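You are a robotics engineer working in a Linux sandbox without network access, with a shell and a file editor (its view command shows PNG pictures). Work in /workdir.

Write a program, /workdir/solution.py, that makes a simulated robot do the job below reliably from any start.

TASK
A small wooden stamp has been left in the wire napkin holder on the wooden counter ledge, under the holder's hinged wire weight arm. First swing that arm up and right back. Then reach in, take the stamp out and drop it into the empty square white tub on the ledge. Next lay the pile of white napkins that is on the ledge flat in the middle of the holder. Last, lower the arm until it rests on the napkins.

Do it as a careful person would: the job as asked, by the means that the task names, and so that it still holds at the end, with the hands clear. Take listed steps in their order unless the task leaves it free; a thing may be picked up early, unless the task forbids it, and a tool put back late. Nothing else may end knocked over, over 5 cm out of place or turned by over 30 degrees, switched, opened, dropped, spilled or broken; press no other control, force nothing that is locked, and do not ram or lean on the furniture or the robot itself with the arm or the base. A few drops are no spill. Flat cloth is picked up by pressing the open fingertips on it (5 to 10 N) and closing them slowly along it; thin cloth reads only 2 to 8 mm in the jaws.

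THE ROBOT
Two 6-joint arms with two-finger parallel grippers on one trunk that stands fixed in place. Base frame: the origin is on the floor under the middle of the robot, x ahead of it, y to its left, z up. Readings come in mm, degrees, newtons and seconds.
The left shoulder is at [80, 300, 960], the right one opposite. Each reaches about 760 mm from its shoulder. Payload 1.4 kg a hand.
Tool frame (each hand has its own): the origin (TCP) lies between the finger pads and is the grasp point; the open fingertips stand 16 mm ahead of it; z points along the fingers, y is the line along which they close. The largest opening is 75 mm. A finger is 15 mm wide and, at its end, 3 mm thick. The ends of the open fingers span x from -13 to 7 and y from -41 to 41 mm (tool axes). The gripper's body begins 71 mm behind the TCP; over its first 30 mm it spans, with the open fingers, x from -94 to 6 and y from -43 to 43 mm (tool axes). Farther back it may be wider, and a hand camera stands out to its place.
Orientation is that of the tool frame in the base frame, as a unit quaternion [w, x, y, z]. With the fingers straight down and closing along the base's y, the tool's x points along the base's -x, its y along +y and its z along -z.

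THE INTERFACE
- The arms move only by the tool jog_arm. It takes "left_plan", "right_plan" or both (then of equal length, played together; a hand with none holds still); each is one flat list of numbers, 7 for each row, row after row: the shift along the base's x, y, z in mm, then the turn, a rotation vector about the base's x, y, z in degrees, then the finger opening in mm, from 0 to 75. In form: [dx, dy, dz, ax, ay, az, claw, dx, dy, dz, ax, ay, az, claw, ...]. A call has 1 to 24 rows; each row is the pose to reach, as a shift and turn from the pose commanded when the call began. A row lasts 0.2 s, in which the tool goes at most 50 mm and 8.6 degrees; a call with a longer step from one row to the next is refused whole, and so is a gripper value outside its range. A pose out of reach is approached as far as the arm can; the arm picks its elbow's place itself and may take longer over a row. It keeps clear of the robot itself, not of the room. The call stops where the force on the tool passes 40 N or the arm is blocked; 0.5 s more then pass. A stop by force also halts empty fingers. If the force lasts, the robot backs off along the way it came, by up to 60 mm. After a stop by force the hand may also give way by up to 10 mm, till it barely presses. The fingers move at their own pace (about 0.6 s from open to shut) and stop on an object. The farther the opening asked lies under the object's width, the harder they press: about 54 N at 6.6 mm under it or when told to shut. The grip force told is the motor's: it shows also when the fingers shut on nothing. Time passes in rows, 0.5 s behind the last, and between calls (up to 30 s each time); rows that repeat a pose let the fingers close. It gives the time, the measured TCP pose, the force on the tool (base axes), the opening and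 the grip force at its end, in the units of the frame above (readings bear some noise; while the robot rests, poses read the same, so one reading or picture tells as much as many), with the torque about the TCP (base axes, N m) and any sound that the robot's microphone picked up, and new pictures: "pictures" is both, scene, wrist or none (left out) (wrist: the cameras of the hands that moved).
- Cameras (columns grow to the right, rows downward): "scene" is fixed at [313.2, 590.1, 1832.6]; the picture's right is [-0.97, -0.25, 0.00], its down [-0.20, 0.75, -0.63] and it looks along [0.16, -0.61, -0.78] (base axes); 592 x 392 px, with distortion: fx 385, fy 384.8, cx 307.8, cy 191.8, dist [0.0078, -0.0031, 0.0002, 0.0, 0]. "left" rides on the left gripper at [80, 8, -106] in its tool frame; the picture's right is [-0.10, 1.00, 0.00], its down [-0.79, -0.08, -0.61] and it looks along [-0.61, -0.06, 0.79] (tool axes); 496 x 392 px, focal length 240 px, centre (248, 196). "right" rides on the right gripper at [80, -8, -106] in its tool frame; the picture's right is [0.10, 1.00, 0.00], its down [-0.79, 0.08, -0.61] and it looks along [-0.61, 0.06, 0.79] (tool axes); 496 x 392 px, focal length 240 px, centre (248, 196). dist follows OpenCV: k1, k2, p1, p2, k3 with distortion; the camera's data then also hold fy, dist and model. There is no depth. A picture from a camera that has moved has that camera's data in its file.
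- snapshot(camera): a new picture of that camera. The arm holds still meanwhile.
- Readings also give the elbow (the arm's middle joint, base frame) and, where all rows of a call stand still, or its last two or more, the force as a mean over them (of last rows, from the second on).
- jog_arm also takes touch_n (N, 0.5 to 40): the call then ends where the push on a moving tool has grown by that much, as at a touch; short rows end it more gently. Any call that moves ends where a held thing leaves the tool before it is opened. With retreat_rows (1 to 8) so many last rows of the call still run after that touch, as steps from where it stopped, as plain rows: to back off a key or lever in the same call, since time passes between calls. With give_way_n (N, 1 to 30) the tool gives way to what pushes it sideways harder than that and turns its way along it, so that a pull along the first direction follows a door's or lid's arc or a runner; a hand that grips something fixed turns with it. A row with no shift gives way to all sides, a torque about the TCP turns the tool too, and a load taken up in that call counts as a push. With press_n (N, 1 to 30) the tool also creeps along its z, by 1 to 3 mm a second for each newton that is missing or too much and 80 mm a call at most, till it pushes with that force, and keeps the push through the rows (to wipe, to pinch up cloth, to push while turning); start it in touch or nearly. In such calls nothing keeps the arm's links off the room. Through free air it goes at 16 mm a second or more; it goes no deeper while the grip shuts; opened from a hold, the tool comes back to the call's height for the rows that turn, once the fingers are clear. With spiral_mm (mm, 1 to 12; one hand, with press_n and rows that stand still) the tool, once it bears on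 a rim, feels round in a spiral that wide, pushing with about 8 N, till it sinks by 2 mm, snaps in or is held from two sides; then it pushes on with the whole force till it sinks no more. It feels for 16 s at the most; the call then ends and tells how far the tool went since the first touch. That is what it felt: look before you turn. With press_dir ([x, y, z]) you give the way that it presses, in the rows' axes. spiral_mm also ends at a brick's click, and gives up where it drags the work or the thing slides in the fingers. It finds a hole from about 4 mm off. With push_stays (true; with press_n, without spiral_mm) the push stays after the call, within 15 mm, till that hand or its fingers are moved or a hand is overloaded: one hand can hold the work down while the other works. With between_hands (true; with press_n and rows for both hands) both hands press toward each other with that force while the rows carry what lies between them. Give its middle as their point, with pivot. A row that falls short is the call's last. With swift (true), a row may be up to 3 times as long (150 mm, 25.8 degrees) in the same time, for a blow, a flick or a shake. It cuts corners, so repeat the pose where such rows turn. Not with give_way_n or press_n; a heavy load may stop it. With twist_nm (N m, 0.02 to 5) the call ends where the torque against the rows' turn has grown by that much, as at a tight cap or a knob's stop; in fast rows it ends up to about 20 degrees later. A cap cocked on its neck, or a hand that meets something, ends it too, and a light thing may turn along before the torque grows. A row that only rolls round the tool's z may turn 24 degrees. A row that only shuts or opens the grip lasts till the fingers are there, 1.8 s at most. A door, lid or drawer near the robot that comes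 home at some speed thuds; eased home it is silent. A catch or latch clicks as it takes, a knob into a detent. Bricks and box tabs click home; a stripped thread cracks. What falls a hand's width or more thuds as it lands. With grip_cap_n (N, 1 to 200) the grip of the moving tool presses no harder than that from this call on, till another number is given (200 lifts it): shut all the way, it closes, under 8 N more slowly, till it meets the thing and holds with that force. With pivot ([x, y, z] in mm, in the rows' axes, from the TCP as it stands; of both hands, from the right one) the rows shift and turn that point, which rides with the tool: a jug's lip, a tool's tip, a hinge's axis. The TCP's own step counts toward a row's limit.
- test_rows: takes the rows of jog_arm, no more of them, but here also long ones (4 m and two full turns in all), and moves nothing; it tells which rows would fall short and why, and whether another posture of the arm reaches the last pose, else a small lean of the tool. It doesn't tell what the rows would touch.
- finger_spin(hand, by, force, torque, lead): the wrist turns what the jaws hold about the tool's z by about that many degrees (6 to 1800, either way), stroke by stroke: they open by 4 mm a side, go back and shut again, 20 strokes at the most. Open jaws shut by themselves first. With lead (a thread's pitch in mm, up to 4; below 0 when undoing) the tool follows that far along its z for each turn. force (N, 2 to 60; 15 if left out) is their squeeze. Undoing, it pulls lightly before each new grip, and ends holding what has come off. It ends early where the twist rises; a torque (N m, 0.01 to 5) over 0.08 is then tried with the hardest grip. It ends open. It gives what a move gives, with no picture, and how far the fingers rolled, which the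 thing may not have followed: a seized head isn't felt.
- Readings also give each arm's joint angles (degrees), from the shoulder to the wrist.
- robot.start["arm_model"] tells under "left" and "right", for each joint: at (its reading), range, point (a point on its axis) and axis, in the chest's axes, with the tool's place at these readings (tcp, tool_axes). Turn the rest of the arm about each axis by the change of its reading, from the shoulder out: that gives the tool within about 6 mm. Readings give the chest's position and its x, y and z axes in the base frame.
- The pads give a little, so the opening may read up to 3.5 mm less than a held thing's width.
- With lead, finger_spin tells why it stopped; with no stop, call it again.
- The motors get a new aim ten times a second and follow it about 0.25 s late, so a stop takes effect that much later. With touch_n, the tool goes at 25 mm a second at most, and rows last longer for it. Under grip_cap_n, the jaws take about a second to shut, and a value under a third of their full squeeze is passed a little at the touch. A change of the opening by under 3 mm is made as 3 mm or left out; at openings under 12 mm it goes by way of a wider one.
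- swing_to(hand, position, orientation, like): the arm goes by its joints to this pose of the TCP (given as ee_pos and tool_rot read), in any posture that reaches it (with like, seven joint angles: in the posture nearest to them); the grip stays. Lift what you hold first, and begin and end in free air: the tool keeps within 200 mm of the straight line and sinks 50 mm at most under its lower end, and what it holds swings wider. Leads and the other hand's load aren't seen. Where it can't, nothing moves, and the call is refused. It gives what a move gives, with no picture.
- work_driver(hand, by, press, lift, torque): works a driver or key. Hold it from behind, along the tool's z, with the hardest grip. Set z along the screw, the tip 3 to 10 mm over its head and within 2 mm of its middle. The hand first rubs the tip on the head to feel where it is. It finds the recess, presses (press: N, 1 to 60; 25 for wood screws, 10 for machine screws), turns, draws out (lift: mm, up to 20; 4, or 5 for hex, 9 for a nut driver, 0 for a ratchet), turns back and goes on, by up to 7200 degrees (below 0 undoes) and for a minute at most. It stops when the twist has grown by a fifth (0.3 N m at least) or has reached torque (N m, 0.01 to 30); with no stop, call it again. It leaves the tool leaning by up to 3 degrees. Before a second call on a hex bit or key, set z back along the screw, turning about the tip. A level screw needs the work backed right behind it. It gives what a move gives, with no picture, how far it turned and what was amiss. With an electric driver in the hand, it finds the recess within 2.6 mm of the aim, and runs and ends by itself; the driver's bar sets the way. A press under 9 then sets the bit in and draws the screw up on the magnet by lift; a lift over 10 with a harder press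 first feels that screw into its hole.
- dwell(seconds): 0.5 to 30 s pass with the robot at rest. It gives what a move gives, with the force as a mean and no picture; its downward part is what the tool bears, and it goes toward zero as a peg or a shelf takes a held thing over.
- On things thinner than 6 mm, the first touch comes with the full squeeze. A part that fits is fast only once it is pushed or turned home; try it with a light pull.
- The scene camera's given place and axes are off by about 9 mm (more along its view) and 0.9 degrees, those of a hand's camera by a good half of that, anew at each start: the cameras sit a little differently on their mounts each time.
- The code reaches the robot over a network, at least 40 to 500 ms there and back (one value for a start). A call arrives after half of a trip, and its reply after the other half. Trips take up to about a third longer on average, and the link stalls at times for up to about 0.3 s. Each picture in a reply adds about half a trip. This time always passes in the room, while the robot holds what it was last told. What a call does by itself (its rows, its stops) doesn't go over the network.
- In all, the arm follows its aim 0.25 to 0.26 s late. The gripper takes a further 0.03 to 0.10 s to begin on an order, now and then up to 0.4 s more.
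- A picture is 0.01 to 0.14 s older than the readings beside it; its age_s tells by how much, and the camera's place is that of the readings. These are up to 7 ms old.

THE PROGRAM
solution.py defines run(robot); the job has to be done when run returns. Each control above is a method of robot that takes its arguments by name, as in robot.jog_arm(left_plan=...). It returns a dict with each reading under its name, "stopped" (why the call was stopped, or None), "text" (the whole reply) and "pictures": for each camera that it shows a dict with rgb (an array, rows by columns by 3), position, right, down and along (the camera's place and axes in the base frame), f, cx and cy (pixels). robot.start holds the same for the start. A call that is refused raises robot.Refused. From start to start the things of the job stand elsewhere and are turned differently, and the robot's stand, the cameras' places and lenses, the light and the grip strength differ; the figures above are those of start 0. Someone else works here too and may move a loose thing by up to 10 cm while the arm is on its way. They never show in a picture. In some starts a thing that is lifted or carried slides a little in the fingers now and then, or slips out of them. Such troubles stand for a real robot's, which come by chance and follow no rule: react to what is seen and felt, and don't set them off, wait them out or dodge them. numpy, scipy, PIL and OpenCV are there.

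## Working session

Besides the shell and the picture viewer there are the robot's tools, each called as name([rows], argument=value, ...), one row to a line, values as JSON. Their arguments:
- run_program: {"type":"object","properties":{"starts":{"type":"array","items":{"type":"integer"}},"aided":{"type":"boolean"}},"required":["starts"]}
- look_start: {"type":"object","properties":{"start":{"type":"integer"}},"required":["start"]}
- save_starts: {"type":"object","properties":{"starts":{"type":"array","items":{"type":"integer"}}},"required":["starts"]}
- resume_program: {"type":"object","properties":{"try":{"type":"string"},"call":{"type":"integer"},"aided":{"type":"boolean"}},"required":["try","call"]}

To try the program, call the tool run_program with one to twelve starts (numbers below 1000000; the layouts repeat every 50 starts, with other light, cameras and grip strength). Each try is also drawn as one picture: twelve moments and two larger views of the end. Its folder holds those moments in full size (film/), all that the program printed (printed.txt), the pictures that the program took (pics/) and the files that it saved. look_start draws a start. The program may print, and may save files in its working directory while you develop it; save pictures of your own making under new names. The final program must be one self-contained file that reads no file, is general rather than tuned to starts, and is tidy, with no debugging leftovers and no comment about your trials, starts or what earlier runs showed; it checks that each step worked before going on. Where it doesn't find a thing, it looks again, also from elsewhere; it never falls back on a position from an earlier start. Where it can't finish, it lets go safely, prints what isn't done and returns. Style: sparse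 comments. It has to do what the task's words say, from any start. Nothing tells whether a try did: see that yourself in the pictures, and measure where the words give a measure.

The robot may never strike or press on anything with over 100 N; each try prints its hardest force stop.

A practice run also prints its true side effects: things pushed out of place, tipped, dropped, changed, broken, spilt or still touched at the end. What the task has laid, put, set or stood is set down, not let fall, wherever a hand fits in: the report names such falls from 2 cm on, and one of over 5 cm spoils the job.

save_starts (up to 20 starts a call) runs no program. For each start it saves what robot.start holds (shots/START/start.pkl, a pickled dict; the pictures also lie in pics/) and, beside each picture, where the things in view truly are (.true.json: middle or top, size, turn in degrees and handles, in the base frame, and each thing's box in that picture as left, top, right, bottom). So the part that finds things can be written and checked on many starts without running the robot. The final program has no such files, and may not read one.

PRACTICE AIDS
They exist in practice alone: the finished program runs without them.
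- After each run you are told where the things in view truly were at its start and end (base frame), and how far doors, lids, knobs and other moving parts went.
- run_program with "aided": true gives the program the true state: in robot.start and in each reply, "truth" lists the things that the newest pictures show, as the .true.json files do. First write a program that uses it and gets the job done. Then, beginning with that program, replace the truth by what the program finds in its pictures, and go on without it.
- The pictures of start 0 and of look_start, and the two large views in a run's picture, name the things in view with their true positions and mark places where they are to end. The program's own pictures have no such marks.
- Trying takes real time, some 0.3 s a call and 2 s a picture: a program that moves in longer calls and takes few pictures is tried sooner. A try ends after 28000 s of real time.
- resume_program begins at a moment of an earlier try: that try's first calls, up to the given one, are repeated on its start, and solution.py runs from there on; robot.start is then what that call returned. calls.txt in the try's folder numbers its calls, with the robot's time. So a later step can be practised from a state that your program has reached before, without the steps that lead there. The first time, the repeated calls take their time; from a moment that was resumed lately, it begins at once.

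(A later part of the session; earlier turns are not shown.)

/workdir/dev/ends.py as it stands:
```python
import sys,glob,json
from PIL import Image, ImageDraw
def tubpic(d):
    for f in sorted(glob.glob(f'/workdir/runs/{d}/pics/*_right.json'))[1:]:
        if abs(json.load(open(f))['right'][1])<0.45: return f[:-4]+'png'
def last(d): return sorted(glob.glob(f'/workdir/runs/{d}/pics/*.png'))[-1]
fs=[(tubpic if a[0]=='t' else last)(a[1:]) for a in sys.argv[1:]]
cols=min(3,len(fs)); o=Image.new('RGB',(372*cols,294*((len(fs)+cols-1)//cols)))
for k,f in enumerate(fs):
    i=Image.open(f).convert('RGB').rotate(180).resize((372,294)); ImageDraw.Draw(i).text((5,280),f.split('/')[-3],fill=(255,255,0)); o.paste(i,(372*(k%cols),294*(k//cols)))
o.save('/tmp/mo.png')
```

View /tmp/mo.png

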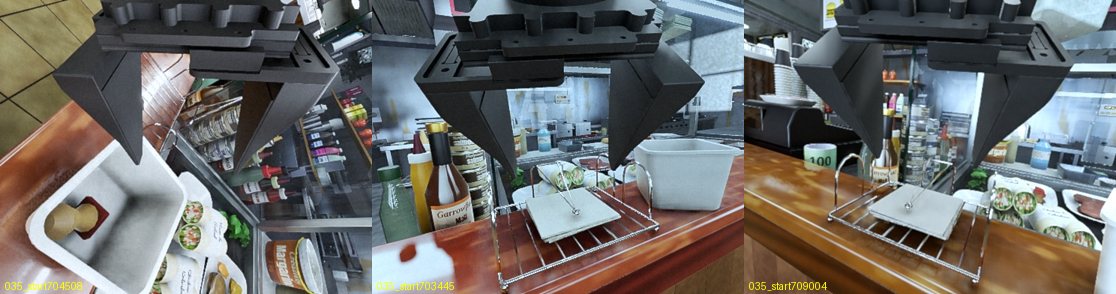

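run_program(starts=[812002,823105,834207,845311,856417,867522,878629,889731,890837,901940,912044,923149], aided=false)

```text
start 812002: the program ran to its end; ended at 315 s after 155 calls; force stops 0; side effects: none; picture: runs/036_start812002/film.png
truly, at the start (base frame, mm): napkin weight arm middle [559.0, -1.0, 1032.0], turned to 32.1 degrees (shut 0.0, open 130.0); loyalty stamp middle [550.0, -11.0, 996.0], turned 0.0 degrees; plastic tub middle [555.0, -256.0, 998.0], turned 127.0 degrees; napkin pile middle [542.0, 295.0, 956.0], turned 66.0 degrees; wire napkin holder middle [552.0, -1.0, 994.0], turned 0.0 degrees; tip tin middle [688.0, 404.0, 916.0], turned -50.0 degrees; vinegar bottle middle [684.0, 166.0, 981.0], turned -55.0 degrees
truly, at the end (base frame, mm): napkin weight arm middle [570.0, -2.0, 1000.0], turned to 5.8 degrees (shut 0.0, open 130.0); loyalty stamp middle [546.0, -258.0, 986.0], turned 9.0 degrees; plastic tub middle [553.0, -253.0, 998.0], turned 126.0 degrees; napkin pile middle [562.0, -1.0, 970.0], turned 89.0 degrees; wire napkin holder middle [560.0, -2.0, 994.0], turned 0.0 degrees; vinegar bottle middle [684.0, 166.0, 981.0], turned -55.0 degrees; tip tin middle [688.0, 404.0, 916.0], turned -50.0 degrees; oil bottle middle [719.0, 253.0, 946.0], turned 0.0 degrees
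truly, parts that move: napkin weight arm turns from 0 (shut) to 130 (open) degrees: 32.1 at the start, 5.8 to 121.9 on the way, 5.8 at the end
All done.

start 823105: the program ran to its end; ended at 284 s after 148 calls; force stops 0; side effects: none; picture: runs/036_start823105/film.png
truly, at the start (base frame, mm): napkin weight arm middle [536.0, 44.0, 1048.0], turned to 32.1 degrees (shut 0.0, open 130.0); loyalty stamp middle [529.0, 33.0, 1012.0], turned 6.0 degrees; plastic tub middle [571.0, -239.0, 1014.0], turned 26.0 degrees; napkin pile middle [491.0, 290.0, 972.0], turned -122.0 degrees; wire napkin holder middle [530.0, 43.0, 1009.0], turned 6.0 degrees; tip tin middle [621.0, 461.0, 931.0], turned -44.0 degrees; vinegar bottle middle [643.0, 224.0, 997.0], turned -49.0 degrees; oil bottle middle [668.0, 314.0, 961.0], turned 6.0 degrees; salmon tin middle [727.0, 201.0, 888.0], turned -60.0 degrees; salmon tin middle [726.0, 201.0, 927.0], turned -18.0 degrees; salmon tin middle [726.0, 201.0, 966.0], turned -16.0 degrees; salmon tin middle [726.0, 201.0, 1005.0], turned -25.0 degrees
truly, at the end (base frame, mm): napkin weight arm middle [546.0, 43.0, 1016.0], turned to 5.8 degrees (shut 0.0, open 130.0); loyalty stamp middle [560.0, -248.0, 1002.0], turned 22.0 degrees; plastic tub middle [570.0, -239.0, 1014.0], turned 26.0 degrees; napkin pile middle [529.0, 42.0, 986.0], turned -84.0 degrees; wire napkin holder middle [536.0, 42.0, 1009.0], turned 6.0 degrees; vinegar bottle middle [643.0, 224.0, 997.0], turned -49.0 degrees; oil bottle middle [668.0, 314.0, 961.0], turned 6.0 degrees; tip tin middle [621.0, 461.0, 931.0], turned -44.0 degrees; salmon tin middle [726.0, 201.0, 1122.0], turned -1.0 degrees; salmon tin middle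 [727.0, 201.0, 1083.0], turned -83.0 degrees; salmon tin middle [726.0, 201.0, 1044.0], turned -50.0 degrees; salmon tin middle [726.0, 201.0, 1005.0], turned -25.0 degrees; salmon tin middle [726.0, 201.0, 966.0], turned -16.0 degrees
truly, parts that move: napkin weight arm turns from 0 (shut) to 130 (open) degrees: 32.1 at the start, 5.8 to 120.9 on the way, 5.8 at the end
All done.

start 834207: the program ran to its end; ended at 295 s after 148 calls; force stops 0; side effects: none; picture: runs/036_start834207/film.png
truly, at the start (base frame, mm): napkin weight arm middle [596.0, -22.0, 1034.0], turned to 32.1 degrees (shut 0.0, open 130.0); loyalty stamp middle [587.0, -32.0, 999.0], turned -5.0 degrees; plastic tub middle [557.0, -282.0, 1001.0], turned 95.0 degrees; napkin pile middle [619.0, 269.0, 959.0], turned -163.0 degrees; wire napkin holder middle [590.0, -22.0, 996.0], turned -5.0 degrees; tip tin middle [765.0, 368.0, 918.0], turned -55.0 degrees; vinegar bottle middle [738.0, 132.0, 984.0], turned -60.0 degrees
truly, at the end (base frame, mm): napkin weight arm middle [605.0, -18.0, 1003.0], turned to 5.8 degrees (shut 0.0, open 130.0); loyalty stamp middle [543.0, -287.0, 989.0], turned 29.0 degrees; plastic tub middle [557.0, -282.0, 1001.0], turned 95.0 degrees; napkin pile middle [591.0, -16.0, 973.0], turned 174.0 degrees; wire napkin holder middle [595.0, -17.0, 996.0], turned -5.0 degrees
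truly, parts that move: napkin weight arm turns from 0 (shut) to 130 (open) degrees: 32.1 at the start, 5.8 to 120.9 on the way, 5.8 at the end
All done.

start 845311: the program ran to its end; ended at 330 s after 148 calls; force stops 0; side effects: none; picture: runs/036_start845311/film.png
truly, at the start (base frame, mm): napkin weight arm middle [555.0, -23.0, 1045.0], turned to 32.1 degrees (shut 0.0, open 130.0); loyalty stamp middle [547.0, -34.0, 1010.0], turned 5.0 degrees; plastic tub middle [556.0, -309.0, 1012.0], turned -14.0 degrees; napkin pile middle [507.0, 267.0, 970.0], turned 56.0 degrees; wire napkin holder middle [549.0, -23.0, 1007.0], turned 5.0 degrees; tip tin middle [648.0, 393.0, 929.0], turned -45.0 degrees; oil bottle middle [692.0, 245.0, 959.0], turned 5.0 degrees; vinegar bottle middle [665.0, 155.0, 995.0], turned -50.0 degrees
truly, at the end (base frame, mm): napkin weight arm middle [561.0, -21.0, 1014.0], turned to 5.8 degrees (shut 0.0, open 130.0); loyalty stamp middle [542.0, -317.0, 1000.0], turned 12.0 degrees; plastic tub middle [556.0, -310.0, 1012.0], turned -13.0 degrees; napkin pile middle [545.0, -21.0, 984.0], turned 94.0 degrees; wire napkin holder middle [551.0, -22.0, 1007.0], turned 6.0 degrees; tip tin middle [648.0, 393.0, 929.0], turned -45.0 degrees; vinegar bottle middle [665.0, 155.0, 995.0], turned -50.0 degrees; oil bottle middle [692.0, 245.0, 959.0], turned 5.0 degrees; wrapped slice middle [677.0, 568.0, 1118.0], turned 6.0 degrees
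truly, parts that move: napkin weight arm turns from 0 (shut) to 130 (open) degrees: 32.1 at the start, 5.8 to 121.8 on the way, 5.8 at the end
All done.

start 856417: the program ran to its end; ended at 299 s after 146 calls; force stops 0; side effects: none; picture: runs/036_start856417/film.png
truly, at the start (base frame, mm): napkin weight arm middle [559.0, -46.0, 1035.0], turned to 32.1 degrees (shut 0.0, open 130.0); loyalty stamp middle [549.0, -55.0, 1000.0], turned -5.0 degrees; plastic tub middle [532.0, -397.0, 1002.0], turned -18.0 degrees; napkin pile middle [560.0, 284.0, 960.0], turned -40.0 degrees; wire napkin holder middle [553.0, -45.0, 997.0], turned -5.0 degrees; tip tin middle [722.0, 348.0, 919.0], turned -55.0 degrees; vinegar bottle middle [698.0, 111.0, 985.0], turned -60.0 degrees; oil bottle middle [740.0, 195.0, 949.0], turned -5.0 degrees
truly, at the end (base frame, mm): napkin weight arm middle [568.0, -46.0, 1004.0], turned to 5.8 degrees (shut 0.0, open 130.0); loyalty stamp middle [518.0, -406.0, 990.0], turned 3.0 degrees; plastic tub middle [532.0, -397.0, 1002.0], turned -18.0 degrees; napkin pile middle [558.0, -41.0, 974.0], turned -4.0 degrees; wire napkin holder middle [559.0, -45.0, 997.0], turned -4.0 degrees
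truly, parts that move: napkin weight arm turns from 0 (shut) to 130 (open) degrees: 32.1 at the start, 5.8 to 120.7 on the way, 5.8 at the end
All done.

start 867522: the program ran to its end; ended at 266 s after 134 calls; force stops 0; side effects: none; picture: runs/036_start867522/film.png
truly, at the start (base frame, mm): napkin weight arm middle [565.0, -76.0, 1036.0], turned to 32.1 degrees (shut 0.0, open 130.0); loyalty stamp middle [556.0, -86.0, 1000.0], turned -4.0 degrees; plastic tub middle [542.0, -315.0, 1002.0], turned 179.0 degrees; napkin pile middle [535.0, 104.0, 960.0], turned -79.0 degrees; wire napkin holder middle [559.0, -76.0, 997.0], turned -4.0 degrees; tip tin middle [724.0, 319.0, 920.0], turned -54.0 degrees; oil bottle middle [744.0, 166.0, 950.0], turned -4.0 degrees; vinegar bottle middle [703.0, 81.0, 985.0], turned -59.0 degrees
truly, at the end (base frame, mm): napkin weight arm middle [574.0, -75.0, 1004.0], turned to 5.8 degrees (shut 0.0, open 130.0); loyalty stamp middle [527.0, -321.0, 990.0], turned 2.0 degrees; plastic tub middle [542.0, -315.0, 1002.0], turned 179.0 degrees; napkin pile middle [566.0, -73.0, 974.0], turned -96.0 degrees; wire napkin holder middle [565.0, -74.0, 997.0], turned -4.0 degrees
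truly, parts that move: napkin weight arm turns from 0 (shut) to 130 (open) degrees: 32.1 at the start, 5.8 to 120.4 on the way, 5.8 at the end
All done.

start 878629: the program ran to its end; ended at 271 s after 135 calls; force stops 0; side effects: none; picture: runs/036_start878629/film.png
truly, at the start (base frame, mm): napkin weight arm middle [564.0, -60.0, 1032.0], turned to 32.1 degrees (shut 0.0, open 130.0); loyalty stamp middle [555.0, -69.0, 997.0], turned -3.0 degrees; plastic tub middle [547.0, -417.0, 999.0], turned 148.0 degrees; napkin pile middle [579.0, 201.0, 957.0], turned 7.0 degrees; wire napkin holder middle [558.0, -59.0, 994.0], turned -3.0 degrees; tip tin middle [714.0, 339.0, 916.0], turned -53.0 degrees; vinegar bottle middle [698.0, 101.0, 982.0], turned -58.0 degrees; oil bottle middle [737.0, 186.0, 946.0], turned -3.0 degrees
truly, at the end (base frame, mm): napkin weight arm middle [571.0, -59.0, 1001.0], turned to 5.8 degrees (shut 0.0, open 130.0); loyalty stamp middle [536.0, -423.0, 987.0], turned 0.0 degrees; plastic tub middle [542.0, -418.0, 999.0], turned 150.0 degrees; napkin pile middle [565.0, -58.0, 971.0], turned -4.0 degrees; wire napkin holder middle [562.0, -59.0, 994.0], turned -3.0 degrees
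truly, parts that move: napkin weight arm turns from 0 (shut) to 130 (open) degrees: 32.1 at the start, 5.8 to 121.6 on the way, 5.8 at the end
All done.

start 889731: the program ran to its end; ended at 315 s after 145 calls; force stops 0; side effects: none; picture: runs/036_start889731/film.png
truly, at the start (base frame, mm): napkin weight arm middle [555.0, -61.0, 1030.0], turned to 32.1 degrees (shut 0.0, open 130.0); loyalty stamp middle [545.0, -70.0, 995.0], turned -7.0 degrees; plastic tub middle [504.0, -384.0, 997.0], turned -38.0 degrees; napkin pile middle [557.0, 189.0, 955.0], turned 168.0 degrees; wire napkin holder middle [548.0, -60.0, 992.0], turned -7.0 degrees; tip tin middle [732.0, 326.0, 914.0], turned -57.0 degrees; vinegar bottle middle [699.0, 90.0, 980.0], turned -62.0 degrees
truly, at the end (base frame, mm): napkin weight arm middle [566.0, -61.0, 999.0], turned to 5.8 degrees (shut 0.0, open 130.0); loyalty stamp middle [493.0, -381.0, 985.0], turned 2.0 degrees; plastic tub middle [501.0, -379.0, 997.0], turned -38.0 degrees; napkin pile middle [554.0, -61.0, 969.0], turned 172.0 degrees; wire napkin holder middle [557.0, -60.0, 992.0], turned -7.0 degrees
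truly, parts that move: napkin weight arm turns from 0 (shut) to 130 (open) degrees: 32.1 at the start, 5.8 to 120.9 on the way, 5.8 at the end
All done.

start 890837: the program ran to its end; ended at 308 s after 153 calls; force stops 0; side effects: none; picture: runs/036_start890837/film.png
truly, at the start (base frame, mm): napkin weight arm middle [547.0, 36.0, 1047.0], turned to 32.1 degrees (shut 0.0, open 130.0); loyalty stamp middle [538.0, 27.0, 1011.0], turned -2.0 degrees; plastic tub middle [506.0, -257.0, 1013.0], turned 118.0 degrees; napkin pile middle [546.0, 349.0, 971.0], turned -149.0 degrees; wire napkin holder middle [541.0, 36.0, 1008.0], turned -2.0 degrees; vinegar bottle middle [679.0, 199.0, 996.0], turned -57.0 degrees; tip tin middle [691.0, 437.0, 931.0], turned -52.0 degrees; oil bottle middle [717.0, 285.0, 961.0], turned -2.0 degrees
truly, at the end (base frame, mm): napkin weight arm middle [557.0, 35.0, 1015.0], turned to 5.8 degrees (shut 0.0, open 130.0); plastic tub middle [535.0, -335.0, 1013.0], turned 117.0 degrees; napkin pile middle [551.0, 35.0, 985.0], turned 177.0 degrees; wire napkin holder middle [548.0, 35.0, 1008.0], turned -2.0 degrees; vinegar bottle middle [679.0, 199.0, 996.0], turned -57.0 degrees; oil bottle middle [717.0, 285.0, 961.0], turned -2.0 degrees; tip tin middle [691.0, 437.0, 931.0], turned -52.0 degrees; salmon tin middle [758.0, 165.0, 1121.0], turned -9.0 degrees
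truly, parts that move: napkin weight arm turns from 0 (shut) to 130 (open) degrees: 32.1 at the start, 5.8 to 120.4 on the way, 5.8 at the end
All done.

start 901940: the program ran to its end; ended at 280 s after 146 calls; force stops 0; side effects: none; picture: runs/036_start901940/film.png
truly, at the start (base frame, mm): napkin weight arm middle [533.0, 93.0, 1031.0], turned to 32.1 degrees (shut 0.0, open 130.0); loyalty stamp middle [525.0, 82.0, 996.0], turned 5.0 degrees; plastic tub middle [556.0, -136.0, 998.0], turned 42.0 degrees; napkin pile middle [466.0, 416.0, 956.0], turned -158.0 degrees; wire napkin holder middle [526.0, 92.0, 993.0], turned 5.0 degrees; vinegar bottle middle [643.0, 271.0, 981.0], turned -50.0 degrees; oil bottle middle [669.0, 361.0, 945.0], turned 5.0 degrees; tip tin middle [625.0, 508.0, 915.0], turned -45.0 degrees; salmon tin middle [725.0, 247.0, 950.0], turned -17.0 degrees; salmon tin middle [725.0, 247.0, 989.0], turned -26.0 degrees; salmon tin middle [725.0, 247.0, 1028.0], turned -51.0 degrees
truly, at the end (base frame, mm): napkin weight arm middle [542.0, 92.0, 1000.0], turned to 5.8 degrees (shut 0.0, open 130.0); loyalty stamp middle [548.0, -146.0, 986.0], turned 1.0 degrees; plastic tub middle [556.0, -139.0, 998.0], turned 40.0 degrees; napkin pile middle [530.0, 91.0, 970.0], turned -175.0 degrees; wire napkin holder middle [533.0, 91.0, 993.0], turned 6.0 degrees; vinegar bottle middle [643.0, 271.0, 981.0], turned -50.0 degrees; salmon tin middle [725.0, 247.0, 1106.0], turned -2.0 degrees; oil bottle middle [669.0, 361.0, 945.0], turned 5.0 degrees; salmon tin middle [726.0, 247.0, 1067.0], turned -84.0 degrees; salmon tin middle [725.0, 247.0, 1028.0], turned -51.0 degrees; salmon tin middle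 [725.0, 247.0, 989.0], turned -26.0 degrees; tip tin middle [625.0, 508.0, 915.0], turned -45.0 degrees; salmon tin middle [725.0, 247.0, 950.0], turned -17.0 degrees
truly, parts that move: napkin weight arm turns from 0 (shut) to 130 (open) degrees: 32.1 at the start, 5.8 to 120.8 on the way, 5.8 at the end
All done.

start 912044: the program ran to its end; ended at 295 s after 146 calls; force stops 0; side effects: none; picture: runs/036_start912044/film.png
truly, at the start (base frame, mm): napkin weight arm middle [579.0, -32.0, 1029.0], turned to 32.1 degrees (shut 0.0, open 130.0); loyalty stamp middle [569.0, -42.0, 993.0], turned -4.0 degrees; plastic tub middle [557.0, -245.0, 995.0], turned -154.0 degrees; napkin pile middle [587.0, 232.0, 953.0], turned 61.0 degrees; wire napkin holder middle [572.0, -32.0, 991.0], turned -4.0 degrees; tip tin middle [737.0, 363.0, 913.0], turned -54.0 degrees; vinegar bottle middle [716.0, 126.0, 978.0], turned -59.0 degrees; oil bottle middle [757.0, 210.0, 943.0], turned -4.0 degrees; salmon tin middle [793.0, 89.0, 909.0], turned -28.0 degrees
truly, at the end (base frame, mm): napkin weight arm middle [587.0, -31.0, 997.0], turned to 5.8 degrees (shut 0.0, open 130.0); loyalty stamp middle [546.0, -251.0, 983.0], turned 12.0 degrees; plastic tub middle [557.0, -245.0, 995.0], turned -154.0 degrees; napkin pile middle [577.0, -31.0, 967.0], turned 84.0 degrees; wire napkin holder middle [577.0, -31.0, 991.0], turned -4.0 degrees
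truly, parts that move: napkin weight arm turns from 0 (shut) to 130 (open) degrees: 32.1 at the start, 5.8 to 121.7 on the way, 5.8 at the end
All done.

start 923149: the program ran to its end; ended at 305 s after 144 calls; force stops 0; side effects: none; picture: runs/036_start923149/film.png
truly, at the start (base frame, mm): napkin weight arm middle [578.0, 38.0, 1037.0], turned to 32.1 degrees (shut 0.0, open 130.0); loyalty stamp middle [569.0, 28.0, 1001.0], turned -2.0 degrees; plastic tub middle [571.0, -143.0, 1003.0], turned -80.0 degrees; napkin pile middle [575.0, 266.0, 961.0], turned 109.0 degrees; wire napkin holder middle [572.0, 38.0, 998.0], turned -2.0 degrees; vinegar bottle middle [709.0, 201.0, 986.0], turned -57.0 degrees; tip tin middle [721.0, 439.0, 921.0], turned -52.0 degrees; oil bottle middle [746.0, 287.0, 951.0], turned -2.0 degrees
truly, at the end (base frame, mm): napkin weight arm middle [586.0, 35.0, 1005.0], turned to 5.8 degrees (shut 0.0, open 130.0); loyalty stamp middle [551.0, -147.0, 991.0], turned 13.0 degrees; plastic tub middle [571.0, -143.0, 1003.0], turned -80.0 degrees; napkin pile middle [572.0, 37.0, 975.0], turned 87.0 degrees; wire napkin holder middle [577.0, 35.0, 998.0], turned -1.0 degrees; vinegar bottle middle [709.0, 201.0, 986.0], turned -57.0 degrees
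truly, parts that move: napkin weight arm turns from 0 (shut) to 130 (open) degrees: 32.1 at the start, 5.8 to 120.5 on the way, 5.8 at the end
All done.
```

```bash
cd /workdir && cmp solution.py /tmp/final_v3.py && echo same; python dev/ends.py t036_start890837; ls -d */*890837* *890837* 2>/dev/null; wc -l solution.py; grep -n "#" solution.py | head -60; grep -n "open(\|imread\|imwrite\|pickle\|truth" solution.py
```

```text
same
runs/036_start890837
1118 solution.py
575:            # A thing that only shifts between the closing fingers also stops the call.
697:            # Against the glass only the very tips get at the ball, so it is taken anew once it is clear.
958:        # Only steep fingers bring their pads down on the paper, and they have to stay over the ledge.
```

View /tmp/mo.png

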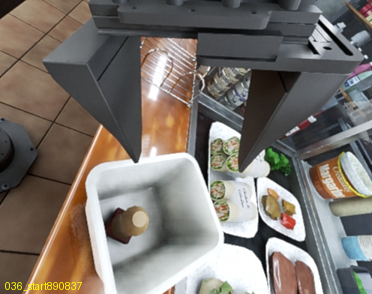

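```bash
cd /workdir && cat dev/ends.py; ls runs/036_start890837 runs/036_start890837/film; ls runs/036_start890837/pics | grep png | tr '\n' ' '; cat runs/036_start890837/printed.txt; ls -la /tmp/mo.png
```

```text
import sys,glob,json
from PIL import Image, ImageDraw
def tubpic(d):
    for f in sorted(glob.glob(f'/workdir/runs/{d}/pics/*_right.json'))[1:]:
        if abs(json.load(open(f))['right'][1])<0.45: return f[:-4]+'png'
def last(d): return sorted(glob.glob(f'/workdir/runs/{d}/pics/*.png'))[-1]
fs=[(tubpic if a[0]=='t' else last)(a[1:]) for a in sys.argv[1:]]
cols=min(3,len(fs)); o=Image.new('RGB',(372*cols,294*((len(fs)+cols-1)//cols)))
for k,f in enumerate(fs):
    i=Image.open(f).convert('RGB').rotate(180).resize((372,294)); ImageDraw.Draw(i).text((5,280),f.split('/')[-3],fill=(255,255,0)); o.paste(i,(372*(k%cols),294*(k//cols)))
o.save('/tmp/mo.png')
runs/036_start890837:
calls.txt
film
film.png
pics
printed.txt
solution.py

runs/036_start890837/film:
00_0s.png
01_16s.png
02_36s.png
03_58s.png
04_78s.png
05_99s.png
06_128s.png
07_153s.png
08_181s.png
09_231s.png
10_273s.png
11_308s.png
000_left.png 000_right.png 000_scene.png 007_left.png 008_right.png 011_left.png 013_right.png 017_left.png 019_left.png 022_left.png 035_left.png 048_left.png 053_right.png 056_right.png 058_right.png 070_right.png 078_right.png 082_left.png 084_left.png 088_left.png 094_left.png 099_left.png 105_left.png 108_left.png 110_left.png 119_left.png 129_left.png 137_left.png 139_left.png 141_left.png 143_left.png 147_left.png 149_left.png 183_left.png 186_left.png All done.
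-rw-r--r-- 1 agent agent 179642 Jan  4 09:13 /tmp/mo.png
```

View /workdir/runs/036_start890837/film.png

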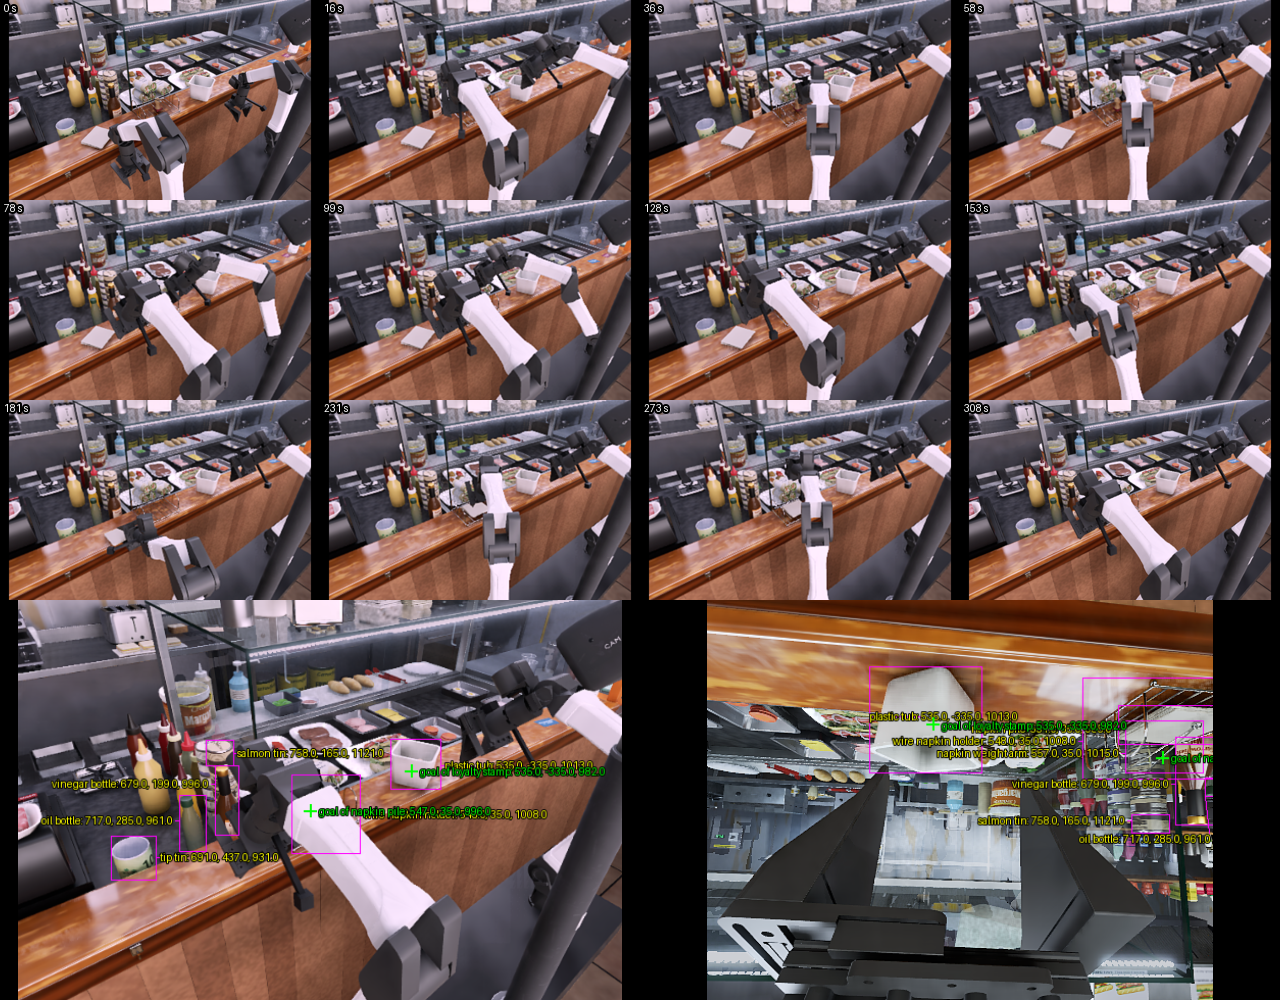

